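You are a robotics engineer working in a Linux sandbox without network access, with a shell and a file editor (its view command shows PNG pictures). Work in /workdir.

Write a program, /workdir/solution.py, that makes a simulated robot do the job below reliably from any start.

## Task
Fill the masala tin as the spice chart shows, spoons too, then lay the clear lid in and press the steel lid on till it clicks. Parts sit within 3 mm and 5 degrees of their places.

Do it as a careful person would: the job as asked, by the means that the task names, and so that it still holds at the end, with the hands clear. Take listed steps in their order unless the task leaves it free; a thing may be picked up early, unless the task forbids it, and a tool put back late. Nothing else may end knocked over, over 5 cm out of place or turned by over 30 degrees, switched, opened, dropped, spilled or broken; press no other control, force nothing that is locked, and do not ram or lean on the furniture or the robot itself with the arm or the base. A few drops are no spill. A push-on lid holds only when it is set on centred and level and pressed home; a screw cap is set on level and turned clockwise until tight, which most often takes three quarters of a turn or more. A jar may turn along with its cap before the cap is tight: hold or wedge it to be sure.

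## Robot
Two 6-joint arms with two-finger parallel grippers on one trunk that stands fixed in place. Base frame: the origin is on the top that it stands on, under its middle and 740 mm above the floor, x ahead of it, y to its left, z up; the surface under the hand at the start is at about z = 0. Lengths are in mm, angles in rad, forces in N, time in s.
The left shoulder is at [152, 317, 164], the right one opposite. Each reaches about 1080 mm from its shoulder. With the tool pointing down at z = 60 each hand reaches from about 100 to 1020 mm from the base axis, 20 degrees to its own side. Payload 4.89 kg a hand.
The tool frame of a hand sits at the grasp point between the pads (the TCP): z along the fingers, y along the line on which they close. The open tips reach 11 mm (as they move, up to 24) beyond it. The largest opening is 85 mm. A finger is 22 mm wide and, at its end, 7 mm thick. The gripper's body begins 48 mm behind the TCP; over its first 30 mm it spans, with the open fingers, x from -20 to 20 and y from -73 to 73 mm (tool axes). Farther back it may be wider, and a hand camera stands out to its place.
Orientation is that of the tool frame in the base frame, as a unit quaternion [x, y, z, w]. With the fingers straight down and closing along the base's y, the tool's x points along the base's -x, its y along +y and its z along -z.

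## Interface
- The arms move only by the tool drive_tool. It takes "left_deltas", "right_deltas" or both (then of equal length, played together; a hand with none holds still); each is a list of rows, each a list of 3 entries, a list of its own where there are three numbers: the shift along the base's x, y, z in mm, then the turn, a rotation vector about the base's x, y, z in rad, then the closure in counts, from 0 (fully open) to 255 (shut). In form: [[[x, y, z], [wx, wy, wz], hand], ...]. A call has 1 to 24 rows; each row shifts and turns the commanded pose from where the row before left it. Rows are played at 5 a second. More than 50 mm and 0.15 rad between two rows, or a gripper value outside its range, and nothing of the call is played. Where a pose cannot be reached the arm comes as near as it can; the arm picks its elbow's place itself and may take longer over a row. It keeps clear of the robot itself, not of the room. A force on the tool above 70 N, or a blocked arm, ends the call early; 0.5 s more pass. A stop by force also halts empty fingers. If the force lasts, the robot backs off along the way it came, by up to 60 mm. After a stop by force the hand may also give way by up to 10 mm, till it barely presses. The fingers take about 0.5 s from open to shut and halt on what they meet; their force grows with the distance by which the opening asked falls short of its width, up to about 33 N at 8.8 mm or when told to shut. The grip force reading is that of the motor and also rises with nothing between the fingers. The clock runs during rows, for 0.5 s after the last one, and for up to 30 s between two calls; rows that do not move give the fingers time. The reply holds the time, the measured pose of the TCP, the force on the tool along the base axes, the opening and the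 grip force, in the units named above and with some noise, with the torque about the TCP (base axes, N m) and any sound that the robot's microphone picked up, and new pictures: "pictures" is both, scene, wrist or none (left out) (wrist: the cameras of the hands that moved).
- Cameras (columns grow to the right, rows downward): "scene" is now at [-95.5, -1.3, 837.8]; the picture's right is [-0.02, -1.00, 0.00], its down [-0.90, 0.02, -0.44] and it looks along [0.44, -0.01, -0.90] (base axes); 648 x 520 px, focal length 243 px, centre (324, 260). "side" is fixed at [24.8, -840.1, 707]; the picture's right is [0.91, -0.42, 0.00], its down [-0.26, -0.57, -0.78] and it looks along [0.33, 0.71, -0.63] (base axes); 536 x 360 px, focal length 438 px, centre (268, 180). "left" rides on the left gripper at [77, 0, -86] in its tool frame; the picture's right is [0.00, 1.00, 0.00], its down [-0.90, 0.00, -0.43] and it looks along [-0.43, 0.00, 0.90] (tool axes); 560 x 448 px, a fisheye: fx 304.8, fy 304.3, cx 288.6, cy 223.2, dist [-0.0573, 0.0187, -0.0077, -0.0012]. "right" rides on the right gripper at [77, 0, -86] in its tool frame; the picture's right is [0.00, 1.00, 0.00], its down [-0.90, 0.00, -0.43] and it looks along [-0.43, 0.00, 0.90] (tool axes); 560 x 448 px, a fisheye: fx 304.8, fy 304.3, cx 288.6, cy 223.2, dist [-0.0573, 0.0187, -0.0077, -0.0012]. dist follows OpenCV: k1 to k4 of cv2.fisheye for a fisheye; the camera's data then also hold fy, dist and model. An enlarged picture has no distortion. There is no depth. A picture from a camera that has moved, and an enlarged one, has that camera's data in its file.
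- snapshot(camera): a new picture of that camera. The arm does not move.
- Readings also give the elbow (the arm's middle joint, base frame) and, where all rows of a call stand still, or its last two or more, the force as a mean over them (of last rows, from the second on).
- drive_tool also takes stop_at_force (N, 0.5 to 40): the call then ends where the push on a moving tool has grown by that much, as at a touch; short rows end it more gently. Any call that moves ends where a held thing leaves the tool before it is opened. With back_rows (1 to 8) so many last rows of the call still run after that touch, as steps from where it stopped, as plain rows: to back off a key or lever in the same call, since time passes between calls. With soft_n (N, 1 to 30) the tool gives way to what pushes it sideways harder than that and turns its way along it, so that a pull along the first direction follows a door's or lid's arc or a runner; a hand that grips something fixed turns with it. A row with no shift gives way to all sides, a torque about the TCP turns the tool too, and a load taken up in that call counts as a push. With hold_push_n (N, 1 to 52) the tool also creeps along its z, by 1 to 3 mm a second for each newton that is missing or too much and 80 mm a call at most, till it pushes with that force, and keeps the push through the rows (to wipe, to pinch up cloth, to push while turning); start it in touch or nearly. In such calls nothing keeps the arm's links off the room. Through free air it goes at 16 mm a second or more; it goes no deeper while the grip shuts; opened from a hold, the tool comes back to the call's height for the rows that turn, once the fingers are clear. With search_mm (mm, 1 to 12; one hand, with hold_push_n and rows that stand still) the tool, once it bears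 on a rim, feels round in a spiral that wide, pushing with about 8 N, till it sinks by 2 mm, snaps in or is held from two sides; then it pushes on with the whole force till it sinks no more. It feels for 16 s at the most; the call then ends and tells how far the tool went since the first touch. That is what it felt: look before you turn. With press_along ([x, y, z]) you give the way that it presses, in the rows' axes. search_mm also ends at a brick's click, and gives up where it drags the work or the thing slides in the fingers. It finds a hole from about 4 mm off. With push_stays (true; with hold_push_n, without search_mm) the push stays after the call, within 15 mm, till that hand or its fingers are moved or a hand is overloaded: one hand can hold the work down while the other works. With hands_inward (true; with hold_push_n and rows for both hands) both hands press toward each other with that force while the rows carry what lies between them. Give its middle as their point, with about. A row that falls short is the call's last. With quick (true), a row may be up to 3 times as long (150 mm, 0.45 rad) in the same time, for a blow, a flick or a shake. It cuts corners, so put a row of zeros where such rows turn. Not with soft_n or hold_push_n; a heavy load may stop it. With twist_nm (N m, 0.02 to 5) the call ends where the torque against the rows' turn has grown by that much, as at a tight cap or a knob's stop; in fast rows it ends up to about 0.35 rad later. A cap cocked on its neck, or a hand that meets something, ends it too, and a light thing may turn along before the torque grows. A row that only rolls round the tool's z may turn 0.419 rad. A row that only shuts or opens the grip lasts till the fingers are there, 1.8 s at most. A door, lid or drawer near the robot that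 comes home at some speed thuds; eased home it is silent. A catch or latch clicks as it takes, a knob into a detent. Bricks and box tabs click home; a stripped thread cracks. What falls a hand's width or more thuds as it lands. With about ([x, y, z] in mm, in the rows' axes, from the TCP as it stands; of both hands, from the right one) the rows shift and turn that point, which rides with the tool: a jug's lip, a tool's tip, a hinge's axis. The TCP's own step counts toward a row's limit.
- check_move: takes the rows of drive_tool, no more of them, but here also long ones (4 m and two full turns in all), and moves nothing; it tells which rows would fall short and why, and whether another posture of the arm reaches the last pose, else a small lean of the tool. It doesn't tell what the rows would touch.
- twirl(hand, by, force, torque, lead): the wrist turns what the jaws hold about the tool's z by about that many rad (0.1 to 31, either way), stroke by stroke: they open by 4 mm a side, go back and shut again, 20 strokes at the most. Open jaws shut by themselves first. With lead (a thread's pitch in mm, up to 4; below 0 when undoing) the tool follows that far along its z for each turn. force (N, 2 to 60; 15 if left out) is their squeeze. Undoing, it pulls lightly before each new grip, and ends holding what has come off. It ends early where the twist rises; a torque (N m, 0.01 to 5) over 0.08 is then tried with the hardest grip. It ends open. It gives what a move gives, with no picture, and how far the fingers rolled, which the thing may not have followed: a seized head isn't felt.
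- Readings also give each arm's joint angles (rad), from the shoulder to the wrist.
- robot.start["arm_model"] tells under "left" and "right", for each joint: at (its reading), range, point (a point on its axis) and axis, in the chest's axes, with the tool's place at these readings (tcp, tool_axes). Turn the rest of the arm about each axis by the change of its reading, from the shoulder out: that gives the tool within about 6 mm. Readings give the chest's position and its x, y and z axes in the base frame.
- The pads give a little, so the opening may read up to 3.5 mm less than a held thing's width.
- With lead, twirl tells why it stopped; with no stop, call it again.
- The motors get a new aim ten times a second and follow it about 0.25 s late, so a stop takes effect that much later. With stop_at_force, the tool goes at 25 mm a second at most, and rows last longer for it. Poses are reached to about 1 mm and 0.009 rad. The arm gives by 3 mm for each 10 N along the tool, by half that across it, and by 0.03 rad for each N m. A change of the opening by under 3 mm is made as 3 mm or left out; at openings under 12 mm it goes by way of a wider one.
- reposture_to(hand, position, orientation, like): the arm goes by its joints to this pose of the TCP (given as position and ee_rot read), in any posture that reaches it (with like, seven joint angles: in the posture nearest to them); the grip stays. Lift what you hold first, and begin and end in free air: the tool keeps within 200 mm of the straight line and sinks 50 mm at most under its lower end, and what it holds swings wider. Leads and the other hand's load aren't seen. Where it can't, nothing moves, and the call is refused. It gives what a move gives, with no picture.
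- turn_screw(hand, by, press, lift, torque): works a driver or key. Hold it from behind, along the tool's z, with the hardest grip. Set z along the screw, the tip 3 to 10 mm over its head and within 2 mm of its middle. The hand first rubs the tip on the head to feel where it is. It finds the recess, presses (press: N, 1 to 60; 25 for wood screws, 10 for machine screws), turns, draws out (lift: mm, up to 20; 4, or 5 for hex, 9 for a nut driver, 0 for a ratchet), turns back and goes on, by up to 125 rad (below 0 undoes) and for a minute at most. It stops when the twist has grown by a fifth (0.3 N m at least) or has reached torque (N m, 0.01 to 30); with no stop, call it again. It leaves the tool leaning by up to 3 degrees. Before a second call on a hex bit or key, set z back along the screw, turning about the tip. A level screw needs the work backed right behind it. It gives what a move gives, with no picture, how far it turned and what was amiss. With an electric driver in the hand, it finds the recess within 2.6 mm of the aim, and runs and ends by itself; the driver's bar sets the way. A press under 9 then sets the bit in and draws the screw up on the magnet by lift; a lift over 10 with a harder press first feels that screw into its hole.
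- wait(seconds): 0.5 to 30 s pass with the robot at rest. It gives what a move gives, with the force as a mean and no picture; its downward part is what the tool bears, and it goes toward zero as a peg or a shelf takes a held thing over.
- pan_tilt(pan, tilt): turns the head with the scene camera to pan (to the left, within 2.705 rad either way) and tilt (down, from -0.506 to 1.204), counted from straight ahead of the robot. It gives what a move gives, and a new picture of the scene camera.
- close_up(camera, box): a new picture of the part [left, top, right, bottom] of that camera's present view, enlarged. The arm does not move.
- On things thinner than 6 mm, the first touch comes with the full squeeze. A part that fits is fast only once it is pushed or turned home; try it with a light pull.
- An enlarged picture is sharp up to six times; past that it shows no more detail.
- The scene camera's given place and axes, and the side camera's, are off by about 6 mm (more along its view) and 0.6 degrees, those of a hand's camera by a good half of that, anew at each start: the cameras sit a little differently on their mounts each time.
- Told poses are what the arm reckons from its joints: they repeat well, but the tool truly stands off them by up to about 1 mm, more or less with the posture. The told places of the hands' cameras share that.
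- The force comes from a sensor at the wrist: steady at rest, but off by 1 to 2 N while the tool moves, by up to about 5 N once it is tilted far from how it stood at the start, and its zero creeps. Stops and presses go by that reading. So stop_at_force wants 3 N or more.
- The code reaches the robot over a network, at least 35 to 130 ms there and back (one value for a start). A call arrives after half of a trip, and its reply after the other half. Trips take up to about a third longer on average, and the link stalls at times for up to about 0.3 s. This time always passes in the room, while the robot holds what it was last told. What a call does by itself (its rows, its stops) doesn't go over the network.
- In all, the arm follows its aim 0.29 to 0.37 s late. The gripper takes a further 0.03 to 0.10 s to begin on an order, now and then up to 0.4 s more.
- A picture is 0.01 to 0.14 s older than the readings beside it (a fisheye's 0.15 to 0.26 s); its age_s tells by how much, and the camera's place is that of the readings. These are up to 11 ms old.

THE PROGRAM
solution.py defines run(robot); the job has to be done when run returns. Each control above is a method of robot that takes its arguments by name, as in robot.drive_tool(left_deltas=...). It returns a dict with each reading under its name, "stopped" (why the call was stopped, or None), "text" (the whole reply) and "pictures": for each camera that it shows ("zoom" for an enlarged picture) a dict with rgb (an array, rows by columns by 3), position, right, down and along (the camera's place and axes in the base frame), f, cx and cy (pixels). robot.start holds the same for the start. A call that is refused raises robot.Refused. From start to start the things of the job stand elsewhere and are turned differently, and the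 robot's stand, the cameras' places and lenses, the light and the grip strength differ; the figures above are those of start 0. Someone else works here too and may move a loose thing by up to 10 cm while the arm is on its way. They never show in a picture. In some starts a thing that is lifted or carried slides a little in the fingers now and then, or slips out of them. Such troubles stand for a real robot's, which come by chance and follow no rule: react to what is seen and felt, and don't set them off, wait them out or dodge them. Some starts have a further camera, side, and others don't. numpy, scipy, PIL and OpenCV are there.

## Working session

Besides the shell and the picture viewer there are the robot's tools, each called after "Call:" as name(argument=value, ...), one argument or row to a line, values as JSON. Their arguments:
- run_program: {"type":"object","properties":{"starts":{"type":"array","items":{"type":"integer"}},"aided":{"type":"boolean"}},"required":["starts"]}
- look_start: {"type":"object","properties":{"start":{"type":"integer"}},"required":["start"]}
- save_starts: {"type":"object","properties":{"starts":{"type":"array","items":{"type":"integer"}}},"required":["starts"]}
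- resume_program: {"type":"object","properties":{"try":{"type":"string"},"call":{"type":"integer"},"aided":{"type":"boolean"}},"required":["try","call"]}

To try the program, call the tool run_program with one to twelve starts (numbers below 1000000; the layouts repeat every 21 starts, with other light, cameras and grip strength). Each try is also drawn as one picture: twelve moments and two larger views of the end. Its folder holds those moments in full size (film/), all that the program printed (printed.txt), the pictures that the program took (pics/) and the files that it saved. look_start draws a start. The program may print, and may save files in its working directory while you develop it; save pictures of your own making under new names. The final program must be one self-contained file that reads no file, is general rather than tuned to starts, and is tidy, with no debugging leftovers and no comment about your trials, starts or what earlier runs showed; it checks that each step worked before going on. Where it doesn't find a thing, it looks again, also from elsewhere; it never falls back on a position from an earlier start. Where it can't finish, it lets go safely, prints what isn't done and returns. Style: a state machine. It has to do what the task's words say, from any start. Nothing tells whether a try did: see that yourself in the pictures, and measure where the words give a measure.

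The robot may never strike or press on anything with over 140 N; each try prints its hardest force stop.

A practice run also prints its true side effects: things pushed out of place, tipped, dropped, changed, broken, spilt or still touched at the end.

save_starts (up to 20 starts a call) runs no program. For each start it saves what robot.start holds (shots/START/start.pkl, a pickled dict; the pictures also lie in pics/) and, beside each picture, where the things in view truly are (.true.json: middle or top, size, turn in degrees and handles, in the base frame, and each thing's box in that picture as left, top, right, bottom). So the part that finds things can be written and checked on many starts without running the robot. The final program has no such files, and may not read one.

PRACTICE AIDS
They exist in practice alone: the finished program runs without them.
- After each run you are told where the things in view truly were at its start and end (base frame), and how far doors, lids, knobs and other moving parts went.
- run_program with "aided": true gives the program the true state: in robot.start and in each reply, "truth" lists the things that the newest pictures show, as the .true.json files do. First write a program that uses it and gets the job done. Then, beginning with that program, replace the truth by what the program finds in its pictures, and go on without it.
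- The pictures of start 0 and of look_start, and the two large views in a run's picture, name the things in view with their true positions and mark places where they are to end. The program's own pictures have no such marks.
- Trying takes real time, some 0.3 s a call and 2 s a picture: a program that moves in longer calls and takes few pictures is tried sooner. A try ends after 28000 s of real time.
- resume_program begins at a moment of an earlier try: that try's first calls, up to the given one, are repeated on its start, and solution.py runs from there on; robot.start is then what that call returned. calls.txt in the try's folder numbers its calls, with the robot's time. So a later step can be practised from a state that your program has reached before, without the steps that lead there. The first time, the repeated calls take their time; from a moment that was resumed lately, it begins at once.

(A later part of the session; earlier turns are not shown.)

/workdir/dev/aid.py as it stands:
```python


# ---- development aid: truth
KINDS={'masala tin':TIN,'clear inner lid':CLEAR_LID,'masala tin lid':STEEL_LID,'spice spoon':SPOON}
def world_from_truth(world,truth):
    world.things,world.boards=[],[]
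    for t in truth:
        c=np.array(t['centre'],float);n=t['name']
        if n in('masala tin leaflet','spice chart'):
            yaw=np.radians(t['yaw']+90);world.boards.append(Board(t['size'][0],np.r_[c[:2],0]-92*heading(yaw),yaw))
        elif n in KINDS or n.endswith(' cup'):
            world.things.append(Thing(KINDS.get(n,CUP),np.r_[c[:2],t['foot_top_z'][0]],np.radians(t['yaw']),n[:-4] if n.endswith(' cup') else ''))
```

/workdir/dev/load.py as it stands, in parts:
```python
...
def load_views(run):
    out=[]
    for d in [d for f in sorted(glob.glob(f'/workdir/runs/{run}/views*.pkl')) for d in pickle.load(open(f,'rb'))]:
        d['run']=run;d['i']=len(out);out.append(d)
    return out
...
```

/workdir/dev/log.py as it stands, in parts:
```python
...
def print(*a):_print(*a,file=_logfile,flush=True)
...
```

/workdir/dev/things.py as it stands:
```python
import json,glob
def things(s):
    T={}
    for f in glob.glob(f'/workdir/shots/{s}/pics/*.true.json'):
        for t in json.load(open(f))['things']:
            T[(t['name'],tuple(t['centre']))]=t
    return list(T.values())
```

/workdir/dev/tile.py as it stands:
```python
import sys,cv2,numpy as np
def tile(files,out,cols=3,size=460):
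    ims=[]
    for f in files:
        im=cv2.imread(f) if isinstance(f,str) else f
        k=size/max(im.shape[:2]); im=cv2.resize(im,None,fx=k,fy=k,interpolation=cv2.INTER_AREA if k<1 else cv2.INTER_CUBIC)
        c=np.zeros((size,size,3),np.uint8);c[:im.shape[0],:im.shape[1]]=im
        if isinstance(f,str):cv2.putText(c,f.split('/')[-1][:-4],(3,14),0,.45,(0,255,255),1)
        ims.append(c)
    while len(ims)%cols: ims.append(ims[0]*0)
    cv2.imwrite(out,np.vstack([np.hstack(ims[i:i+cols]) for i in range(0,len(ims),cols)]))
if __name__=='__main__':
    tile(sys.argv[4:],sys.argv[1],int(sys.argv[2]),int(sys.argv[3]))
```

```bash
cd /workdir && cat src/2_world.py src/6_grasp.py
```

```text
# ---------------------------------------------------------------------------------- the things

@dataclass(frozen=True)
class Kind:
    """A round part: its solid as rings (inner radius, outer radius, top) and its rim (radius, height)."""
    name: str
    rings: tuple
    rim: tuple

    @property
    def radius(self):
        return max(ring[1] for ring in self.rings)

    @property
    def height(self):
        return max(ring[2] for ring in self.rings)


TIN_FLOOR, SPICE_TOP, RING_RADIUS = 4.0, 24.0, 60.5
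BOWL_OFFSET, HANDLE_HALF_WIDTH = 11.0, 4.0
TIN = Kind("tin", ((92, 95, 66), (0, 95, TIN_FLOOR)), (94.3, 66))
CUP = Kind("cup", ((25.5, 29, 40), (0, 29, SPICE_TOP)), (28.6, 40))
SPOON = Kind("spoon", ((0, 21, 10),), (10, 10))
CLEAR_LID = Kind("clear lid", ((0, 90.5, 3), (0, 9, 18)), (91, 4))
STEEL_LID = Kind("steel lid", ((0, 99, 16), (0, 15, 36)), (94.7, 14.8))
COUNTS = {STEEL_LID: 1, TIN: 1, CLEAR_LID: 1, CUP: 7, SPOON: 2}
SEATS = {(TIN, CUP): TIN_FLOOR, (CUP, SPOON): SPICE_TOP,  # how high a part sits in another
         (TIN, CLEAR_LID): TIN_FLOOR + CUP.height, (TIN, STEEL_LID): 54.0}


def play(host, kind):
    """How far off the middle of a host a part can be and still count as in it."""
    return max(host.radius - kind.radius, 0) + 12


@dataclass(eq=False)
class Thing:
    """A part, the middle of its underside and, for a spoon, where its handle points."""
    kind: Kind
    place: np.ndarray
    yaw: float = 0.0
    spice: str = ""
    colours: list = field(default_factory=list)  # of its spice against the table, one for each sighting
    misses: int = 0  # how many views in a row have not borne it out
    fallen: bool = False  # it is not known yet which way up it has landed
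    flipped: bool = False

    def __str__(self):
        return f"{self.spice} {self.kind.name}".strip()

    @property
    def rim_height(self):
        return 2.0 if self.flipped else self.kind.rim[1]

    def distance(self, points):
        radius, height = apart(points, self.place), points[..., 2] - self.place[2]
        nearest = np.inf
        for inner, outer, top in self.kind.rings:
            beside = np.maximum(inner - radius, radius - outer) if inner else radius - outer
            above = height - top
            outside = np.hypot(np.maximum(beside, 0), np.maximum(above, 0))
            nearest = np.minimum(nearest, outside + np.minimum(np.maximum(beside, above), 0))
        return nearest

    def contour(self):
        """Points along the edge that shows best from above, and their level outward normals."""
        radius, height = self.kind.rim[0], self.rim_height
        normals = heading(around(int(40 + radius)))
        if self.kind is not SPOON:
            return self.place + radius * normals + height * UP, normals
        bowl = heading(np.linspace(0.7, 2 * np.pi - 0.7, 24))
        sides = [[along, side * HANDLE_HALF_WIDTH, 0, 0, side, 0] for along in range(1, 20, 2) for side in (-1, 1)]
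        end = [[SPOON.radius, across, 0, 1, 0, 0] for across in (-2, 0, 2)]
        points, normals = np.hsplit(np.vstack([np.hstack([radius * bowl - [BOWL_OFFSET, 0, 0], bowl]), sides, end]), 2)
        turn = Rotation.from_rotvec(self.yaw * UP)
        return self.place + turn.apply(points) + height * UP, turn.apply(normals)

    def circle(self, radius, height):
        return self.place + radius * heading(around(24)) + height * UP

    def outline(self):
        """Points round the part's widest ring."""
        _, radius, top = self.kind.rings[0]
        ring = self.place + radius * heading(around(int(10 + radius / 4)))
        return np.concatenate([ring, ring + top * UP])


@dataclass(eq=False)
class Board:
    """A sheet on a stand that leans back: the middle of its lower edge, and the way its back points."""
    HEIGHT, DEPTH, LEAN = 268.0, 193.0, 0.49
    width: float
    foot: np.ndarray
    yaw: float

    def point(self, right, up):
        """The place on the sheet so far to the right of its middle and so far up from its lower edge."""
        slope = np.sin(self.LEAN) * heading(self.yaw) + np.cos(self.LEAN) * UP
        return self.foot + np.multiply.outer(right, heading(self.yaw - np.pi / 2)) + np.multiply.outer(up, slope)

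    def corners(self, margin=0.0):
        right, top = self.width / 2 + margin, self.HEIGHT / np.cos(self.LEAN) + margin
        return self.point(np.array([-right, right, right, -right]), np.array([-margin, -margin, top, top]))

    def outline(self):
        return np.concatenate([self.corners(3), self.corners(3)[:2] + self.DEPTH * heading(self.yaw)])

    def distance(self, points):
        deep, right = (points - self.foot) @ heading(self.yaw), (points - self.foot) @ heading(self.yaw - np.pi / 2)
        before = points[..., 2] * np.sin(self.LEAN) - deep * np.cos(self.LEAN)
        beside = np.abs(right) - self.width / 2
        facing = np.maximum.reduce([before, -deep, deep - self.DEPTH, points[..., 2] - self.HEIGHT])
        return np.hypot(np.maximum(beside, 0), np.maximum(facing, 0)) + np.minimum(np.maximum(beside, facing), 0)


@dataclass(eq=False)
class Table:
    """The table's top: the way it faces, and its near right and far left corners along its own axes."""
    WALL_GAP = 90.0
    yaw: float
    low: np.ndarray
    high: np.ndarray

    def own(self, points):
        return points @ heading(self.yaw + np.array([0, np.pi / 2])).T

    def inset(self, points):
        own = self.own(points)
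        return np.minimum(own - self.low, self.high - own).min(-1)

    def reach_under(self, boards):
        """Widens the top to where boards that hide it stand."""
        self.high = np.max([self.high] + [self.own(board.corners()).max(0) for board in boards], 0)

    def distance(self, points):
        """To the walls that stand beyond its far and left edges."""
        return (self.high + self.WALL_GAP - self.own(points)).min(-1)


class World:
    """What the robot knows of its surroundings."""

    def __init__(self):
        self.table, self.boards, self.things, self.arms = None, [], [], []
        self.mirages = []  # places where a part was thought to lie, but did not

    def all(self, kind):
        return [thing for thing in self.things if thing.kind is kind]

    def loose(self):
        """The things that stand on the table itself."""
        return [thing for thing in self.things if thing.place[2] == 0]

    @contextmanager
    def changed(self, removed, added=()):
        """The world for a while with some things taken out and others put in."""
        things, self.things = self.things, [thing for thing in self.things if thing not in removed] + list(added)
        try:
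            yield
        finally:
            self.things = things

    def support(self, kind, place):
        """The height of what a part of this kind stands on at a place."""
        return max([0.0] + [host.place[2] + SEATS[host.kind, kind] for host in self.things
                            if (host.kind, kind) in SEATS and apart(place, host.place) < play(host.kind, kind)])

    def could_hold(self, thing):
        """Whether a part could lie there without cutting through the robot or the wall of another part."""
        if sum(apart(thing.place, place) < 15 for place in self.mirages) > 1:
            return False
        points = thing.contour()[0]
        walls = [apart(points, other.place) - other.kind.rim[0] for other in self.things
                 if other.kind in (TIN, CUP) and other.place[2] + other.kind.height > thing.place[2] + 14]
        return from_feet(points).min() > -5 and not any(wall.min() < -5 and wall.max() > 3 for wall in walls)

    def room(self, points, skip=()):
        """How far points are from the walls, the boards and the things."""
        gaps = [self.table.distance(points)] + [board.distance(points) - 8 for board in self.boards]
        return np.min(gaps + [thing.distance(points) for thing in self.things if thing not in skip], 0)

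    def margins(self, arm, poses, opening, load=None, skip=()):
        """For each pose, the room left to the surroundings and the room left to the robot itself.

        load holds points of a carried thing in the tool frame.
        """
        body = Skeleton(arm.hand, poses)
        count = len(body.tcp)
        solid = finger_points(opening) if load is None else np.concatenate([finger_points(opening), load])
        spheres = hand_spheres(opening)
        solid, hand = body.from_tool(solid), body.from_tool(spheres[:, :3])
        wrist, wrist_radii = body.spheres("wrist 1", "wrist 2", "wrist 3")
        upper, upper_radii = body.spheres("upper arm", "elbow", "forearm")
        front, front_radii = np.concatenate([hand, wrist], 1), np.r_[spheres[:, 3], wrist_radii]
        whole, whole_radii = np.concatenate([front, upper], 1), np.r_[front_radii, upper_radii]

        room = [self.room(solid, skip), self.room(front, skip) - front_radii,
                self.room(upper, self.things) - upper_radii, front[..., 2] - front_radii + 8]
        own = [np.where(body.in_reach, np.inf, -100.0).reshape(count, 1)]
        for name in ("base", "housing", "upper arm"):
            start, end, radius = body.links[name]
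            own.append(to_segment(solid, start[:, None], end[:, None]) - radius - 22)
            own.append(to_segment(front, start[:, None], end[:, None]) - front_radii - radius - 32)
        for start, end, radius in MAST:
            own.append(to_segment(solid, start, end) - radius)
            own.append(to_segment(whole, start, end) - whole_radii - radius)
        for other in self.arms:
            if other is not arm:
                for start, end, radius in other.at_rest[:10]:
                    own.append(to_segment(whole, start, end) - whole_radii - radius - 35)
                own.append(to_segment(solid, *other.at_rest[0][:2]) - 90)
        return np.concatenate(room, 1).min(1), np.concatenate(own, 1).min(1)


# ---------------------------------------------------------------------------------- choosing grips

RELEASE = 4.0  # how much wider than a part the fingers open to leave it in the tin
SOMERSAULT = np.radians(102)
LEANS = np.radians([0, 15, -15, 27, -27, 38, -38, 48, 57])


@dataclass(frozen=True)
class Grip:
    """A way to take a part.

    The pads close from opening to width, reaching depth under the height top but staying over floor. Their
    middle is off the part's by ahead and aside (the tool's own level axes) and by along (a spoon's handle).
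    They are told to close to shut; from a light grip they open without springing wide.
    """
    width: float
    opening: float
    top: float
    depth: float
    floor: float = 0.0
    ahead: float = 0.0
    aside: float = 0.0
    along: float = 0.0
    shut: float = 0.0

    def poses(self, arm, thing, pitch=0.0, yaws=None):
        if yaws is None:
            yaws = thing.yaw + around(2) if self.along > 0 else around(120)
        lean, reach = abs(np.sin(pitch)), tip_reach(self.width)
        corner = max(self.floor + 2, self.top - self.depth - 14 * lean)
        offset = [self.ahead + (reach - FINGER_HALF_WIDTH) * np.sin(pitch), self.aside,
                  corner + FINGER_HALF_WIDTH * lean + reach * np.cos(pitch)]
        places = thing.place + self.along * heading(thing.yaw) + turned(offset, yaws)
        return arm.unwound(np.column_stack([places, yaws, np.full_like(yaws, pitch)]))

    def hover(self, poses, gap=12):
        """Back along the tool from these poses, to where the fingertips are over the part."""
        pitch = poses[..., 4]
        return backed_off(poses, (self.depth + 14 * np.abs(np.sin(pitch)) + gap) / np.cos(pitch))

    def holds(self, arm):
        fits = 15 < arm.opening < 45 if self is BY_BOWL else -3.5 < arm.opening - self.width < 2.5
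        return fits and arm.reading("gripper_force") > 2.5


BY_SIDES = Grip(58, WIDE_OPEN, 40, 15)
BY_WALL = Grip(5.5, 26, 40, 13, floor=SPICE_TOP, aside=27)
BY_HANDLE = Grip(8, 30, 10, 5.5, along=9.5, shut=5.5)
BY_FOOT = Grip(8, 30, 10, 8, along=16)
BY_BOWL = Grip(20, 66, 10, 8, along=-BOWL_OFFSET)
GRIPS_TO_PLACE = {
    CUP: (BY_SIDES, BY_WALL),
    SPOON: (BY_HANDLE,),
    CLEAR_LID: (Grip(19, 54, 18, 12, floor=3),),
    STEEL_LID: (Grip(29, 64, 36, 17, floor=16),)}
GRIPS_TO_SHIFT = {**GRIPS_TO_PLACE, SPOON: (BY_HANDLE, BY_BOWL)}


class Hold:
    """A part in a hand: where it is from the TCP, and how it is turned, both with the tool's yaw taken out."""

    def __init__(self, arm, thing, grip):
        self.arm, self.thing, self.grip = arm, thing, grip
        pose = arm.pose
        self.offset, self.turn, self.pitch = turned(thing.place - pose[:3], -pose[3]), thing.yaw - pose[3], pose[4]
        if grip.along > 0:  # the pads centre and straighten the handle
            self.offset[1], self.turn = 0.0, np.pi * round(self.turn / np.pi)
        if grip is BY_WALL:  # the cup sags, and its foot swings toward the pads
            self.offset[1:] = 2.3 - grip.aside, self.offset[2] - 2
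        self.first_offset = self.offset

    def note(self, found):
        """Takes over where a picture shows the part; returns how far it has slid since it was taken."""
        pose = self.arm.pose
        slide = turned(found.place - self.carried(pose).place, -pose[3])
        self.offset = self.offset + slide * [1, self.grip is not BY_WALL, 0]
        return length(self.offset - self.first_offset)

    def carried(self, pose):
        """The part as it is when the hand has this pose."""
        return replace(self.thing, place=pose[:3] + turned(self.offset, pose[3]), yaw=pose[3] + self.turn)

    def poses(self, place, yaws):
        """The hand's poses that bring the part to a place."""
        places = place - turned(self.offset, yaws)
        return self.arm.unwound(np.column_stack([places, yaws, np.full_like(yaws, self.pitch)]))

    def load(self):
        pose = np.array([0, 0, 0, 0, self.pitch])
        return self.carried(pose).outline() @ tool_axes(pose)


@dataclass(eq=False)
class Pick:
    """How to take a part up; direct if it can go to its place from there."""
    arm: Arm
    thing: Thing
    grip: Grip
    pose: np.ndarray
    opening: float
    score: float
    direct: bool = False

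    @property
    def roomy(self):
        return self.opening >= self.grip.width + 12

    def count_like(self, others):
        return sum(other.arm is self.arm and effort(other.pose, self.pose) < 35 for other in others)


def rate(world, arm, stations, opening, thing, least_room, enough_room, load=None):
    """Scores for pose candidates that each pass through several stations; -inf for those that do not fit."""
    room, own = world.margins(arm, np.concatenate(stations), opening, load, skip=[thing])
    room, own = (margin.reshape(len(stations), -1).min(0) for margin in (room, own))
    wrist_turn = np.abs(twist(arm.hand, stations[0]))
    score = 20 * np.minimum(room / enough_room, 1) + 0.25 * np.minimum(own, 30) - 0.6 * wrist_turn
    return np.where((room >= least_room) & (own >= 0), score, -np.inf)


def rate_picks(world, arm, thing, grip, pitch):
    """Poses to take a part, their scores, and the widest opening with which any of them fits."""
    poses = grip.poses(arm, thing, pitch)
    hover = grip.hover(poses)
    stations = [poses, (poses + hover) / 2, hover, shifted(poses, 14 * UP)]
    for opening, least_room in ((grip.opening, 5), (grip.width + 12, 2), (grip.width + 6, 0), (grip.width + RELEASE, -1)):
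        scores = rate(world, arm, stations, opening, thing, least_room, 20)
        if np.isfinite(scores).any():
            break
    blind = np.minimum(*world.margins(arm, hover, opening, sight_line(35), skip=[thing])) < 0
    scores -= 0.4 * (grip.opening - opening) + 12 * abs(pitch) + 15 * blind
    if grip is BY_BOWL:
        scores -= 8 + 10 * np.abs(np.sin(2 * (poses[:, 3] - thing.yaw)))
    return poses, scores, opening


def over_tin(poses, target):
    """The poses raised so that a part bound for the target is clear above the tin."""
    return shifted(poses, (TIN.height + 12 - target.place[2]) * UP)


def rate_puts(world, arm, poses, thing, grip, target, least_room):
    stations = [poses, shifted(poses, 8 * UP), over_tin(poses, target)]
    return rate(world, arm, stations, grip.width + RELEASE, thing, least_room, 4)


class Placing:
    """The ways in which the arms could put a part in its place."""

    def __init__(self, world, thing, target):
        self.world, self.thing = world, thing
        grips = GRIPS_TO_PLACE[thing.kind]
        for least_room, self.grip in product((1.2, 0.0, -2.0), grips):
            self.scores = {arm: rate_puts(world, arm, self.grip.poses(arm, target), thing, self.grip, target, least_room)
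                           for arm in world.arms}
            if any(np.isfinite(scores).any() for scores in self.scores.values()):
                return
        raise Trouble(f"there is no room for the fingers at the place of the {thing}")

    def picks(self, thing):
        """Picks that lead straight to the place, with the part where thing says."""
        for arm, puts in self.scores.items():
            if np.isfinite(puts).any():
                poses, scores, opening = rate_picks(self.world, arm, thing, self.grip, 0.0)
                scores = scores + (puts if self.grip is BY_HANDLE else puts.max())
                scores -= 0.02 * apart(poses, SHOULDERS[arm.hand])
                yield from (Pick(arm, thing, self.grip, pose, opening, score, True)
                            for pose, score in zip(poses, scores) if np.isfinite(score))


def somersault(pose, spoon):
    """The poses that stand a spoon, taken by its foot with this pose, up on its bowl's edge and tip it past that."""
    way = -np.sign(pose[4])
    angles, pivot = np.linspace(0, SOMERSAULT, 8), spoon.place - SPOON.radius * heading(spoon.yaw)
    turns = Rotation.from_rotvec(np.outer(way * angles, heading(pose[3] + np.pi / 2)))
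    places = pivot + 3 * UP + turns.apply(pose[:3] - pivot)
    return np.column_stack([places, np.full(8, pose[3]), pose[4] + way * angles])


class Righting:
    """The ways in which the arms could turn over a spoon that lies upside down."""

    def __init__(self, world):
        self.world = world

    def picks(self, spoon):
        """Picks that lean over the handle's end and leave room to swing the hand to the other side."""
        for arm, pitch in product(self.world.arms, LEANS[np.abs(LEANS) > 0.6]):
            poses, scores, opening = rate_picks(self.world, arm, spoon, BY_FOOT, pitch)
            index = int(pitch < 0)
            swing = somersault(poses[index], spoon)
            score = scores[index] + rate(self.world, arm, swing[:, None], BY_FOOT.opening, spoon, 3, 20)[0]
            if np.isfinite(score):
                yield Pick(arm, spoon, BY_FOOT, poses[index], opening, score, True)


def shifting_picks(world, thing):
    """Picks, leaning if need be, that do to move a part somewhere handier."""
    grips = (BY_FOOT, BY_BOWL) if thing.flipped else GRIPS_TO_SHIFT[thing.kind]
    for arm, grip, pitch in product(world.arms, grips, LEANS):
        if grip is not BY_WALL or pitch == 0:
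            poses, scores, opening = rate_picks(world, arm, thing, grip, pitch)
            yield from (Pick(arm, thing, grip, pose, opening, score)
                        for pose, score in zip(poses, scores) if np.isfinite(score))


def varied(picks, count):
    """The best picks that differ clearly from each other."""
    chosen = []
    for pick in sorted(picks, key=lambda pick: -pick.score):
        if len(chosen) < count and not pick.count_like(chosen):
            chosen.append(pick)
    return chosen


def spots_aside(world, hold, placing):
    """Poses that set a held part down on a free spot from which it can go straight to its place, best first."""
    thing, arm = hold.thing, hold.arm
    spots = grid([60, -650], [620, 650], 20).reshape(-1, 3)
    gaps = np.min([world.room(spots + 2 * UP, [thing]), world.table.inset(spots), from_feet(spots) - 42], 0)
    gaps -= thing.kind.radius
    costs = apart(spots, thing.place) + 0.5 * apart(spots, world.all(TIN)[0].place) - 6 * np.minimum(gaps, 55)
    tried = []
    for index in np.argsort(costs):
        spot = spots[index]
        if gaps[index] < 14 or any(apart(spot, other) < 35 for other in tried):
            continue
        tried.append(spot)
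        poses = hold.poses(spot, around(36))
        scores = rate(world, arm, [poses, hold.grip.hover(poses), shifted(poses, 20 * UP)],
                      hold.grip.opening, thing, 8, 20) - 2 * np.abs(poses[:, 3] - arm.pose[3])
        if np.isfinite(scores).any():
            pose = poses[np.argmax(scores)]
            moved = hold.carried(pose)
            with world.changed([thing], [moved]):
                handy = any(pick.opening == pick.grip.opening for pick in placing.picks(moved))
            if handy:
                yield pose
```

```bash
cd /workdir && cat dev/log.py dev/sv.py dev/lg.sh dev/build.sh; ls runs | tail -15; ls runs/040_start29 | head
```

```text
# ---- development logging
import pickle,time
np.set_printoptions(suppress=True,precision=1,linewidth=200)
_logfile=open('log.txt','w');_print=print
def print(*a):_print(*a,file=_logfile,flush=True)
LOG=dict(views=[],dumps=[],job=None,state='',n=0,truth={})
_call=Rig.call
def _logged_call(self,control,**a):
    r=_call(self,control,**a);LOG['n']+=1
    if isinstance(r,dict):
        if r.get('truth') and r.get('pictures'):LOG['now']=r['truth']
        if control=='drive_tool' and ('hold_push_n' in a or any(w in r['text'] for w in('click','thud','sound','heard'))):print('   TEXT',[l for l in r['text'].split('\n') if not l.startswith(('left_','right_','chest','head','time'))][:6])
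    return r
Rig.call=_logged_call
_view=Rig.view
def _logged_view(self,picture,arm=None):
    v=_view(self,picture,arm);v.truth=LOG.get('now',[]);j=LOG['job']
    v.index=len(LOG['views'])
    LOG['views'].append(dict(pic={k:(cv2.imencode('.png',x)[1] if k=='rgb' else x) for k,x in picture.items()},truth=v.truth,hand=arm and arm.hand,state=LOG['state'],call=LOG['n'],
        readings={k:x for k,x in self.readings.items() if k.endswith(('position','ee_rot','grip_width'))},err=arm and arm.camera_error,
        step=str(j.step),held=j.hold and (str(j.hold.thing),j.hold.carried(j.arm.pose).place,j.hold.carried(j.arm.pose).yaw),
        things=[(t.kind.name,t.spice,t.place.copy(),t.yaw) for t in self.world.things],table=self.world.table and (self.world.table.yaw,self.world.table.low,self.world.table.high)))
    return v
Rig.view=_logged_view
def _dump(j):
    w=j.world
    return pickle.dumps(dict(call=LOG['n'],step=str(j.step),table=(w.table.yaw,w.table.low,w.table.high),boards=[(b.width,b.foot,b.yaw) for b in w.boards],things=[(t.kind.name,t.place,t.yaw,t.spice,t.colours) for t in w.things],
      steps=[(s.kind.name,s.spice,s.slot,w.things.index(s.thing) if s.thing else None,dict(s.tries)) for s in j.steps],pattern=j.pattern_yaw,arm=j.arm.hand,arms=[(a.closure,a.camera_error,a.rest,a.at_rest) for a in w.arms]))
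def _restore(j,d):
    K={k.name:k for k in COUNTS};w=j.world;w.table=Table(*d['table']);w.boards=[Board(*b) for b in d['boards']];w.things=[Thing(K[t[0]],*t[1:]) for t in d['things']]
    j.steps=[Step(K[k],s,n,None if i is None else w.things[i],Counter(t)) for k,s,n,i,t in d['steps']];j.pattern_yaw=d['pattern']
    for a,x in zip(w.arms,d['arms']):
        a.closure,a.camera_error,a.rest,a.at_rest=x
        if a.hand==d['arm']:j.arm=a
    j.strayed=set(j.missing())
    Job.survey=lambda self:State.CHOOSE;LOG['n']=d['call']
def _wrap_state(name):
    f=getattr(Job,name)
    def g(self):
        if name=='choose':LOG['dumps'].append(_dump(self))
        LOG['state']=name;t0=time.process_time();n0=LOG['n']
        try:return f(self)
        finally:
            if name!='choose':
                x=''
                if name=='approach' and self.pick:x=f'{self.pick.arm.hand} {self.pick.pose*[1,1,1,57.3,57.3]} w{self.pick.grip.width} a{self.pick.grip.ahead} o{self.pick.opening} direct {self.pick.direct} s{self.pick.score:.0f}'
                if name=='inspect' and self.world.all(TIN):x=' '.join(f'{s.spice[:4]}{s.kind.name[:2]}:{apart(s.thing.place,self.target(s).place):.1f}'+('/%.1fdeg'%np.degrees(wrap(s.thing.yaw-self.target(s).yaw)) if s.kind is SPOON else '') for s in self.steps if s.thing and s.thing.place[2]>0)
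                if name in('search','calibrate'):x=' '.join(f'{t.kind.name[:3]}{t.place[:2].round()}' for t in self.world.things)
                if name=='inspect' and str(self.step)=='clear lid' and 'now' in LOG:x+=' TRUE '+_judge(LOG['now'])
                if name=='grasp':x='w %.1f'%self.arm.opening+' dF '+str(self.arm.reading('force')-LOG.get('F',0))
                print(f"[{n0}] t{self.rig.readings['time_s']:.0f} cpu{time.process_time()-t0:.1f} {name} {self.step} {x}")
    setattr(Job,name,g)
for _s in State:_wrap_state(_s.name.lower())
_lower=Job.lower
def _l(self,pose,**k):
    e=self.arm.position[:2]-pose[:2];r=_lower(self,pose,**k);print('   lower short %.1f'%r,'above',e,'xy err',self.arm.position[:2]-pose[:2],'F',self.arm.reading('force'));return r
Job.lower=_l
_ch=Job.check_hold
def _c(self,view):
    o=self.hold.offset;r=_ch(self,view)
    if not r or length(self.hold.offset-o)>1.5:print('   hold',r,self.hold.offset-o,'w',self.arm.opening)
    return r
Job.check_hold=_c
_holds=Grip.holds
def _h(self,arm):
    r=_holds(self,arm)
    if not r:print('   no hold',arm.opening,arm.reading('gripper_force'))
    return r
Grip.holds=_h
_fc=fit_camera
def fit_camera(s):
    r=_fc(s);print('   camera',len(s),r[0]*[1,1,1,1e3,1e3,1e3],'spread %.2f'%r[1]);return r
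_fg=Job.forget
def _f(self,t):print('   forget',t,t.place);_fg(self,t)
Job.forget=_f
_lc=locate
def locate(view,world,thing,carried=()):
    r=_lc(view,world,thing,carried)
    if r is None or apart(r.place,thing.place)>3:print('   locate',thing,thing.place,'->',r and r.place,'view',getattr(view,'index',None))
    return r
_mh=measure_held
def measure_held(view,thing):
    r=_mh(view,thing)
    if r is None:print('   held unseen, view',view.index)
    return r
_tr=Arm.trim
def _t(self,pose):
    a=self.position[:2]-pose[:2];_tr(self,pose)
    if np.abs(a).max()>.65:print('   trim',a,'->',self.position[:2]-pose[:2])
Arm.trim=_t
def _judge(T):
    g=lambda n:[t for t in T if t['name']==n];z=lambda t:complex(*t['centre'][:2])
    try:
        c=z(g('masala tin')[0]);names='chilli coriander mustard turmeric cumin cardamom'.split()
        P=np.array([z(g(n+' cup')[0])-c for n in names]);Q=60.5*np.exp(-1j*around(6));a=np.angle((P*Q.conj()).sum());Q=Q*np.exp(1j*a)
        sp=[(round(float(np.abs(z(t)-c-Q[[0,3]]).min()),1),round(float(np.degrees(wrap(np.radians(t['yaw']+90)-a)))),t['centre'][2]) for t in g('spice spoon')]
        return 'salt %.1f ring %s yaw %.1f spoons %s lids %s tilts %s'%(abs(z(g('salt cup')[0])-c),np.abs(P-Q),np.degrees(a),sp,[(round(abs(z(t)-c),1),t['centre'][2]) for t in g('clear inner lid')+g('masala tin lid')],[(t['name'],t['tilt']) for t in T if t['tilt']>1])
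    except IndexError:return 'incomplete truth'
def run(robot):
    job=LOG['job']=Job(robot)
    if 'RESUME' in globals():_restore(job,pickle.loads(RESUME))
    try:
        job.run()
        if robot.start.get('truth'):_print('JUDGE',_judge(robot.pan_tilt(pan=0,tilt=1.15)['truth']))
    finally:
        pickle.dump(LOG['dumps'],open('dumps.pkl','wb'));[pickle.dump(LOG['views'][k:k+70],open('views%s.pkl'%('_%02d'%(k//70) if k else ''),'wb')) for k in range(0,len(LOG['views']),70)];_print('closed',job.closed,'troubles',[str(t)[:70] for t in job.troubles][:5],'tries',' '.join(f"{s}:{''.join(k[:2]+str(n) for k,n in s.tries.items())}" for s in job.steps if sum(s.tries.values())>3+2*(s.kind in LIDS) or s.tries['nudge']))
"""sv.py RUN:idx ... : shows views with the robot mask dimmed and the known things' contours"""
from calib import *
K={k.name:k for k in COUNTS}
def rview(d):
    v=cview(d,{d['hand']:d['err']});v.known=[Thing(K[t[0]],t[2],t[3],t[1]) for t in d['things']];return v
def rworld(d,run):
    w=World();w.table=Table(*d['table']);w.things=[Thing(K[t[0]],t[2].copy(),t[3],t[1]) for t in d['things']]
    w.boards=[Board(*b) for b in pickle.loads(pickle.load(open(f'/workdir/runs/{run}/dumps.pkl','rb'))[0])['boards']];return w
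if __name__=='__main__':
    ims=[];C={}
    for a in sys.argv[1:]:
        if ':' in a:r,a=a.split(':')
        if r not in C:C[r]=load_views(r)
        d=C[r][int(a)];v=rview(d);im=v.picture['rgb'][...,::-1].copy();im[v.sight<1e4]=im[v.sight<1e4]*.8+(50,0,0)
        for t in v.known:
            for p in v.project(t.contour()[0][::3]):
                if np.abs(p).max()<2000:cv2.circle(im,tuple(np.round(p).astype(int)),0,(255,0,255))
        im=cv2.resize(im,(560,448));cv2.putText(im,f"{r[4:]} {a} {d['state']}",(5,18),0,0.6,(0,0,255),2);ims.append(im)
    while len(ims)%3 and len(ims)>3:ims.append(ims[0]*0)
    cv2.imwrite('/workdir/v/show.png',np.vstack([np.hstack(ims[k:k+3]) for k in range(0,len(ims),3)]))
#!/bin/bash
grep -v "TEXT\|no hold\|recover\|put: drop\|trim\|lower short -\|lower short [01]\." /workdir/runs/$1/log.txt | sed 's/\(search [a-zA-Z ]*\) tin\[.*\(...\[[^[]*\]\)$/\1 .. \2/; s/ cpu[0-9.]*//' | cut -c1-170
#!/bin/bash
# build.sh truth | log | final
cd /workdir
case $1 in
 truth) cat src/*.py dev/aid.py dev/truthy.py dev/log.py > solution.py;;
 log) cat src/*.py dev/log.py $2 > solution.py;;
 final) cat src/*.py > solution.py;;
esac
python3 -m py_compile solution.py && wc -l solution.py
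039_start11
039_start17
039_start20
040_start22
040_start23
040_start24
040_start25
040_start26
040_start27
040_start28
040_start29
040_start30
040_start31
040_start32
040_start33
calls.txt
dumps.pkl
film
film.png
log.txt
pics
printed.txt
solution.py
views.pkl
views_01.pkl
```

```bash
cd /workdir/dev && cat load.py calib.py | head -60; python3 - <<'E'
from calib import *
V=load_views('040_start29')
for i,d in enumerate(V):
    if 76<=i<100: print(i,d['state'],d['step'],d['held'] and d['held'][1].round(1),[(t['centre'],t['tilt']) for t in d['truth'] if t['name']=='clear inner lid'])
E
```

```text
"""exec all src parts into this namespace"""
import glob,pickle,json,sys,os
sys.path.insert(0,'/workdir/dev')
for _f in sorted(glob.glob('/workdir/src/*.py')):
    exec(compile(open(_f).read(),_f,'exec'))
from things import things as true_things
from tile import tile
def shot(s): return pickle.load(open(f'/workdir/shots/{s}/start.pkl','rb'))
def pose_from(reply,h):
    A=Rotation.from_quat(reply[h+'_ee_rot']).as_matrix()
    return np.r_[reply[h+'_position'],np.arctan2(-A[0,1],A[1,1]),np.arctan2(A[2,0],-A[2,2])]
def caps_from(reply):
    return MAST+[c for h in SIDES for c in Skeleton(h,pose_from(reply,h)).capsules(reply[h+'_grip_width'])]
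exec(open('/workdir/dev/aid.py').read())
def load_views(run):
    out=[]
    for d in [d for f in sorted(glob.glob(f'/workdir/runs/{run}/views*.pkl')) for d in pickle.load(open(f,'rb'))]:
        d['run']=run;d['i']=len(out);out.append(d)
    return out
def make_view(d):
    pic=dict(d['pic']);pic['rgb']=cv2.imdecode(pic['rgb'],1)
    v=View(pic,caps_from(d['readings']));v.d=d;w=World();world_from_truth(w,d['truth']);v.true=w.things;return v
def polar(view,c,r0,r1,step=.25,n=180):
    r=np.arange(r0,r1,step);P=c+r[:,None,None]*heading(around(n))[None]
    col,seen=view.sample(P);return np.clip(np.exp(col)-8,0,255).astype(np.uint8)[...,::-1].copy(),seen
"""per-run camera calibration from the recorded calibrate views"""
from load import *
import load
RUNS=['020_start1','020_start11','020_start16','026_start2','027_start4','027_start9']
VERB=0
class FA:
    def __init__(s,d,e):s.axes=Rotation.from_quat(d['readings'][d['hand']+'_ee_rot']).as_matrix();s.camera_error=e
def cview(d,E):
    pic=dict(d['pic']);pic['rgb']=cv2.imdecode(pic['rgb'],1)
    v=View(pic,caps_from(d['readings']),12 if d['hand'] else 0)
    if d['hand'] and E[d['hand']] is not None:v=v.corrected(FA(d,0).axes,E[d['hand']])
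    v.d=d;w=World();world_from_truth(w,d['truth']);v.true=w.things;return v
def calibrate(V):
    E={h:None for h in SIDES};S={}
    for h in SIDES:
        s=S[h]=[]
        for d in V:
            if d['state']=='calibrate' and d['hand']==h:
                v=cview(d,E);t=[t for t in v.true if t.kind is TIN]
                f=t and measure(v,t[0],30)
                if f:s.append((v,FA(d,0).axes,f))
    F={h:fit_camera(S[h]) for h in SIDES};VERB and print([round(float(f[1]),2) for f in F.values()])
    return {h:F[h][0] if F[h][1]<.6 else fit_camera(S[h][2:])[0] for h in SIDES},S
if __name__=='__main__':
    np.set_printoptions(suppress=True,precision=1,linewidth=200)
    out={}
    for r in RUNS:
        V=load_views(r);E,S=calibrate(V);out[r]=E
        for h in SIDES:
            res=[]
            for v,_,f in S[h]:
                w=cview(v.d,E);t=[t for t in w.true if t.kind is TIN][0];g=measure(w,t);res.append(np.r_[(g.place-t.place)[:2],0,g.share])
            res=np.array(res);print(r,h,len(res),E[h]*[1,1,1,1e3,1e3,1e3],'mean',res[:,:2].mean(0),'sd',res[:,:3].std(0).round(2).tolist(),'z %.1f share %.2f'%(res[:,2].mean(),res[:,3].min()))
    pickle.dump(out,open('/workdir/dev/cal.pkl','wb'))
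76 approach clear lid None [([362.0, 490.0, 9.0], 0)]
77 grasp clear lid None [([362.0, 490.0, 9.0], 0)]
78 put clear lid [360.8 490.3  13.8] [([362.0, 489.0, 23.0], 0)]
79 put clear lid [305.3 127.7  78.2] [([306.0, 126.0, 82.0], 1)]
80 put clear lid [267.6  81.5  77.8] [([267.0, 80.0, 82.0], 0)]
81 approach clear lid None [([366.0, 489.0, 9.0], 0)]
82 approach clear lid None [([366.0, 489.0, 9.0], 0)]
83 grasp clear lid None [([366.0, 489.0, 9.0], 0)]
84 put clear lid [365.2 489.2  13.4] [([366.0, 489.0, 23.0], 0)]
85 put clear lid [305.1 127.7  78.2] [([305.0, 127.0, 87.0], 0)]
86 put clear lid [266.9  81.3  78.5] [([266.0, 80.0, 88.0], 0)]
87 put clear lid [267.5  81.5  78. ] [([267.0, 80.0, 88.0], 8)]
88 put clear lid [266.5  82.6  79.4] [([264.0, 85.0, 89.0], 3)]
89 put clear lid [267.   82.   78.2] [([266.0, 83.0, 88.0], 8)]
90 approach clear lid None [([355.0, 493.0, 9.0], 0)]
91 approach clear lid None [([355.0, 493.0, 9.0], 0)]
92 grasp clear lid None [([355.0, 493.0, 9.0], 0)]
93 put clear lid [354.3 494.   13.8] [([355.0, 493.0, 23.0], 0)]
94 put clear lid [305.  128.9  78. ] [([305.0, 128.0, 87.0], 0)]
95 put clear lid [267.4  81.1  78. ] [([267.0, 80.0, 87.0], 0)]
96 put clear lid [267.   82.2  78.1] [([266.0, 80.0, 87.0], 7)]
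97 approach clear lid None [([360.0, 493.0, 9.0], 0)]
98 approach clear lid None [([360.0, 493.0, 9.0], 0)]
99 grasp clear lid None [([360.0, 493.0, 9.0], 0)]
```

```bash
cd /workdir/dev && python3 - <<'E'
from calib import *
np.set_printoptions(suppress=True,precision=1,linewidth=200)
for r in ('040_start29','040_start22','040_start28','040_start30'):
  V=load_views(r);print(r)
  for i,d in enumerate(V):
    if d['step']=='clear lid' and d['state'] in('put','inspect') or d['step']=='turmeric spoon' and d['state']=='inspect': print(i,d['state'],d['hand'],d['held'] and d['held'][1].round(1),[(t['centre'],t['tilt']) for t in d['truth'] if t['name'] in('clear inner lid','masala tin')],[t[2] for t in d['things'] if t[0]=='tin'])
E
```

```text
040_start29
75 inspect left None [([266.0, 82.0, 33.0], 0), ([362.0, 490.0, 9.0], 0)] [array([267.1,  82.8,   0. ])]
78 put left [360.8 490.3  13.8] [([266.0, 82.0, 33.0], 0), ([362.0, 489.0, 23.0], 0)] [array([267.1,  81.9,   0. ])]
79 put left [305.3 127.7  78.2] [([266.0, 82.0, 33.0], 0), ([306.0, 126.0, 82.0], 1)] [array([267.1,  81.9,   0. ])]
80 put left [267.6  81.5  77.8] [([266.0, 82.0, 33.0], 0), ([267.0, 80.0, 82.0], 0)] [array([267.1,  81.9,   0. ])]
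84 put left [365.2 489.2  13.4] [([266.0, 82.0, 33.0], 0), ([366.0, 489.0, 23.0], 0)] [array([267.1,  81.9,   0. ])]
85 put left [305.1 127.7  78.2] [([266.0, 82.0, 33.0], 0), ([305.0, 127.0, 87.0], 0)] [array([267.1,  81.9,   0. ])]
86 put left [266.9  81.3  78.5] [([266.0, 82.0, 33.0], 0), ([266.0, 80.0, 88.0], 0)] [array([267.1,  81.9,   0. ])]
87 put left [267.5  81.5  78. ] [([266.0, 82.0, 33.0], 0), ([267.0, 80.0, 88.0], 8)] [array([267.1,  81.9,   0. ])]
88 put left [266.5  82.6  79.4] [([265.0, 83.0, 33.0], 0), ([264.0, 85.0, 89.0], 3)] [array([267.1,  81.9,   0. ])]
89 put left [267.   82.   78.2] [([265.0, 83.0, 33.0], 0), ([266.0, 83.0, 88.0], 8)] [array([267.1,  81.9,   0. ])]
93 put left [354.3 494.   13.8] [([265.0, 83.0, 33.0], 0), ([355.0, 493.0, 23.0], 0)] [array([267.1,  81.9,   0. ])]
94 put left [305.  128.9  78. ] [([265.0, 83.0, 33.0], 0), ([305.0, 128.0, 87.0], 0)] [array([267.1,  81.9,   0. ])]
95 put left [267.4  81.1  78. ] [([265.0, 83.0, 33.0], 0), ([267.0, 80.0, 87.0], 0)] [array([267.1,  81.9,   0. ])]
96 put left [267.   82.2  78.1] [([265.0, 83.0, 33.0], 0), ([266.0, 80.0, 87.0], 7)] [array([267.1,  81.9,   0. ])]
100 put left [359.  493.2  14. ] [([265.0, 83.0, 33.0], 0), ([360.0, 493.0, 23.0], 0)] [array([267.1,  81.9,   0. ])]
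101 put left [302.6 129.3  78. ] [([265.0, 83.0, 33.0], 0), ([302.0, 128.0, 87.0], 0)] [array([267.1,  81.9,   0. ])]
102 put left [267.2  81.8  77.5] [([265.0, 83.0, 33.0], 0), ([267.0, 81.0, 87.0], 0)] [array([267.1,  81.9,   0. ])]
103 put left [267.5  81.2  78.4] [([265.0, 83.0, 33.0], 0), ([267.0, 80.0, 87.0], 8)] [array([267.1,  81.9,   0. ])]
107 put left [355.6 492.3  14.3] [([265.0, 83.0, 33.0], 0), ([356.0, 492.0, 23.0], 0)] [array([267.1,  81.9,   0. ])]
108 put left [305.4 129.3  78.6] [([265.0, 83.0, 33.0], 0), ([305.0, 128.0, 88.0], 0)] [array([267.1,  81.9,   0. ])]
109 put left [267.   82.9  78. ] [([265.0, 83.0, 33.0], 0), ([267.0, 82.0, 87.0], 0)] [array([267.1,  81.9,   0. ])]
110 put left [267.4  81.5  78.5] [([265.0, 82.0, 33.0], 0), ([267.0, 80.0, 87.0], 9)] [array([267.1,  81.9,   0. ])]
114 put left [355.2 492.2  14.2] [([265.0, 82.0, 33.0], 0), ([356.0, 492.0, 23.0], 0)] [array([267.1,  81.9,   0. ])]
115 put left [305.4 129.3  78.2] [([265.0, 82.0, 33.0], 0), ([305.0, 128.0, 87.0], 0)] [array([267.1,  81.9,   0. ])]
116 put left [267.8  82.4  78.4] [([265.0, 82.0, 33.0], 0), ([267.0, 81.0, 87.0], 0)] [array([267.1,  81.9,   0. ])]
117 put left [267.1  82.1  78.3] [([265.0, 82.0, 33.0], 0), ([267.0, 80.0, 87.0], 8)] [array([267.1,  81.9,   0. ])]
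121 put left [354.6 493.3  14.3] [([265.0, 82.0, 33.0], 0), ([355.0, 492.0, 23.0], 0)] [array([267.1,  81.9,   0. ])]
122 put left [304.3 128.7  78.9] [([265.0, 82.0, 33.0], 0), ([304.0, 127.0, 88.0], 0)] [array([267.1,  81.9,   0. ])]
123 put left [267.3  82.3  77.7] [([265.0, 82.0, 33.0], 0), ([267.0, 81.0, 87.0], 0)] [array([267.1,  81.9,   0. ])]
124 put left [266.9  81.8  78.3] [([265.0, 82.0, 33.0], 0), ([267.0, 80.0, 87.0], 8)] [array([267.1,  81.9,   0. ])]
128 put left [354.4 492.6  13.8] [([265.0, 82.0, 33.0], 0), ([355.0, 491.0, 23.0], 0)] [array([267.1,  81.9,   0. ])]
129 put left [304.9 128.4  78. ] [([265.0, 82.0, 33.0], 0), ([305.0, 127.0, 87.0], 0)] [array([267.1,  81.9,   0. ])]
130 put left [266.9  81.9  77.4] [([265.0, 82.0, 33.0], 0), ([267.0, 81.0, 86.0], 0)] [array([267.1,  81.9,   0. ])]
131 put left [267.   81.7  77.5] [([265.0, 82.0, 33.0], 0), ([267.0, 80.0, 87.0], 10)] [array([267.1,  81.9,   0. ])]
040_start22
73 inspect left None [([276.0, 186.0, 33.0], 0), ([245.0, 589.0, 9.0], 0)] [array([276.2, 186.4,   0. ])]
78 put left [260.  589.8  14. ] [([276.0, 186.0, 33.0], 0), ([260.0, 590.0, 23.0], 0)] [array([276.8, 185.7,   0. ])]
81 put left [260.  589.6  14.5] [([276.0, 186.0, 33.0], 0), ([260.0, 589.0, 23.0], 0)] [array([276.8, 185.7,   0. ])]
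84 put left [259.5 590.1  14.3] [([276.0, 186.0, 33.0], 0), ([260.0, 590.0, 23.0], 0)] [array([276.8, 185.7,   0. ])]
87 put left [260.7 590.8  14.1] [([276.0, 186.0, 33.0], 0), ([260.0, 590.0, 23.0], 0)] [array([276.8, 185.7,   0. ])]
90 put left [260.1 590.   14.1] [([276.0, 186.0, 33.0], 0), ([260.0, 590.0, 23.0], 0)] [array([276.8, 185.7,   0. ])]
91 put left [276.8 184.6  77.2] [([276.0, 186.0, 33.0], 0), ([277.0, 185.0, 85.0], 2)] [array([276.8, 185.7,   0. ])]
92 inspect left None [([276.0, 186.0, 33.0], 0), ([276.0, 186.0, 53.0], 0)] [array([276.8, 185.7,   0. ])]
040_start28
70 inspect left None [([299.0, 49.0, 33.0], 0), ([260.0, 480.0, 9.0], 0)] [array([298.4,  49.3,   0. ])]
71 inspect left None [([299.0, 49.0, 33.0], 0), ([260.0, 480.0, 9.0], 0)] [array([298.8,  48.5,   0. ])]
72 inspect left None [([299.0, 49.0, 33.0], 0), ([260.0, 480.0, 9.0], 0)] [array([298.6,  48.8,   0. ])]
78 put left [320.1 449.1  13.5] [([299.0, 49.0, 33.0], 0), ([320.0, 450.0, 22.0], 0)] [array([299.1,  48.6,   0. ])]
79 put left [336.2  95.7  77.4] [([299.0, 49.0, 33.0], 0), ([337.0, 96.0, 86.0], 0)] [array([299.1,  48.6,   0. ])]
80 put left [299.3  48.9  77.9] [([299.0, 49.0, 33.0], 0), ([300.0, 49.0, 86.0], 0)] [array([299.1,  48.6,   0. ])]
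81 put left [298.9  48.7  78.4] [([300.0, 48.0, 33.0], 0), ([301.0, 48.0, 87.0], 8)] [array([299.1,  48.6,   0. ])]
82 put left [298.7  48.6  78.1] [([300.0, 49.0, 33.0], 0), ([298.0, 52.0, 87.0], 6)] [array([299.1,  48.6,   0. ])]
83 put left [298.8  48.9  78.3] [([300.0, 49.0, 33.0], 0), ([297.0, 46.0, 87.0], 6)] [array([299.1,  48.6,   0. ])]
84 inspect left None [([300.0, 48.0, 33.0], 0), ([318.0, 446.0, 9.0], 0)] [array([299.1,  48.6,   0. ])]
88 put left [318.3 445.   13.5] [([300.0, 48.0, 33.0], 0), ([318.0, 446.0, 22.0], 0)] [array([299.5,  47.8,   0. ])]
89 put left [337.7  95.4  77.8] [([300.0, 48.0, 33.0], 0), ([338.0, 96.0, 87.0], 0)] [array([299.5,  47.8,   0. ])]
90 put left [300.1  47.7  77.7] [([300.0, 48.0, 33.0], 0), ([301.0, 48.0, 86.0], 0)] [array([299.5,  47.8,   0. ])]
91 put left [300.1  48.   78.4] [([300.0, 48.0, 33.0], 0), ([302.0, 47.0, 87.0], 8)] [array([299.5,  47.8,   0. ])]
95 put left [316.3 451.2  13.2] [([300.0, 48.0, 33.0], 0), ([316.0, 452.0, 22.0], 0)] [array([299.5,  47.8,   0. ])]
96 put left [337.7  95.6  78.2] [([300.0, 48.0, 33.0], 0), ([338.0, 96.0, 87.0], 0)] [array([299.5,  47.8,   0. ])]
97 put left [299.3  47.7  78.1] [([300.0, 48.0, 33.0], 0), ([300.0, 48.0, 87.0], 0)] [array([299.5,  47.8,   0. ])]
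98 inspect left None [([300.0, 48.0, 33.0], 0), ([300.0, 48.0, 53.0], 0)] [array([299.5,  47.8,   0. ])]
040_start30
82 inspect left None [([276.0, 108.0, 33.0], 0), ([254.0, 419.0, 9.0], 0)] [array([276.5, 108.5,   0. ])]
83 inspect left None [([276.0, 108.0, 33.0], 0), ([254.0, 419.0, 9.0], 0)] [array([276.7, 107.9,   0. ])]
84 inspect left None [([276.0, 108.0, 33.0], 0), ([254.0, 419.0, 9.0], 0)] [array([275.9, 107.6,   0. ])]
89 put left [319.1 390.3  14.3] [([276.0, 108.0, 33.0], 0), ([319.0, 390.0, 23.0], 0)] [array([277. , 107.8,   0. ])]
90 put left [311.  157.5  78.2] [([276.0, 108.0, 33.0], 0), ([311.0, 157.0, 87.0], 0)] [array([277. , 107.8,   0. ])]
91 put left [277.2 107.8  78.2] [([276.0, 108.0, 33.0], 0), ([277.0, 107.0, 87.0], 0)] [array([277. , 107.8,   0. ])]
92 put left [277.4 107.5  78.2] [([276.0, 108.0, 33.0], 0), ([278.0, 106.0, 87.0], 8)] [array([277. , 107.8,   0. ])]
93 put left [277.4 107.3  77.8] [([276.0, 108.0, 33.0], 0), ([275.0, 109.0, 87.0], 8)] [array([277. , 107.8,   0. ])]
94 put left [277.8 108.4  78.2] [([276.0, 109.0, 33.0], 0), ([278.0, 110.0, 88.0], 8)] [array([277. , 107.8,   0. ])]
98 put left [315.3 390.1  14. ] [([276.0, 109.0, 33.0], 0), ([315.0, 390.0, 23.0], 0)] [array([277. , 107.8,   0. ])]
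99 put left [311.2 157.   77.7] [([276.0, 109.0, 33.0], 0), ([311.0, 157.0, 87.0], 0)] [array([277. , 107.8,   0. ])]
100 put left [277.2 108.2  77.9] [([276.0, 109.0, 33.0], 0), ([277.0, 108.0, 87.0], 0)] [array([277. , 107.8,   0. ])]
101 put left [276.9 107.4  78.2] [([276.0, 108.0, 33.0], 0), ([277.0, 106.0, 87.0], 7)] [array([277. , 107.8,   0. ])]
102 put left [276.6 107.8  79.4] [([275.0, 109.0, 33.0], 0), ([275.0, 110.0, 89.0], 2)] [array([277. , 107.8,   0. ])]
103 put left [277.4 108.3  77.9] [([275.0, 109.0, 33.0], 0), ([278.0, 108.0, 87.0], 8)] [array([277. , 107.8,   0. ])]
107 put left [317.2 393.1  13.9] [([275.0, 109.0, 33.0], 0), ([317.0, 393.0, 23.0], 0)] [array([277. , 107.8,   0. ])]
108 put left [310.6 157.6  77.9] [([275.0, 109.0, 33.0], 0), ([310.0, 157.0, 87.0], 0)] [array([277. , 107.8,   0. ])]
109 put left [277.1 108.5  77.8] [([275.0, 109.0, 33.0], 0), ([276.0, 108.0, 87.0], 0)] [array([277. , 107.8,   0. ])]
110 put left [276.6 107.   77.7] [([275.0, 109.0, 33.0], 0), ([277.0, 106.0, 87.0], 8)] [array([277. , 107.8,   0. ])]
111 put left [277.  107.1  78. ] [([275.0, 109.0, 33.0], 0), ([275.0, 110.0, 88.0], 8)] [array([277. , 107.8,   0. ])]
115 put left [317.3 394.2  14.3] [([275.0, 109.0, 33.0], 0), ([317.0, 394.0, 23.0], 0)] [array([277. , 107.8,   0. ])]
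116 inspect left None [([275.0, 109.0, 33.0], 0), ([315.0, 356.0, 9.0], 0)] [array([277. , 107.8,   0. ])]
117 inspect left None [([275.0, 109.0, 33.0], 0), ([315.0, 356.0, 9.0], 0)] [array([275.7, 109.3,   0. ])]
123 put left [315.1 355.6  14. ] [([275.0, 109.0, 33.0], 0), ([315.0, 356.0, 23.0], 0)] [array([276.3, 108.7,   0. ])]
124 put left [309.9 158.   78.2] [([275.0, 109.0, 33.0], 0), ([309.0, 158.0, 87.0], 0)] [array([276.3, 108.7,   0. ])]
125 put left [276.2 108.9  78.1] [([275.0, 109.0, 33.0], 0), ([275.0, 109.0, 87.0], 0)] [array([276.3, 108.7,   0. ])]
126 inspect left None [([275.0, 109.0, 33.0], 0), ([276.0, 109.0, 53.0], 0)] [array([276.3, 108.7,   0. ])]
```

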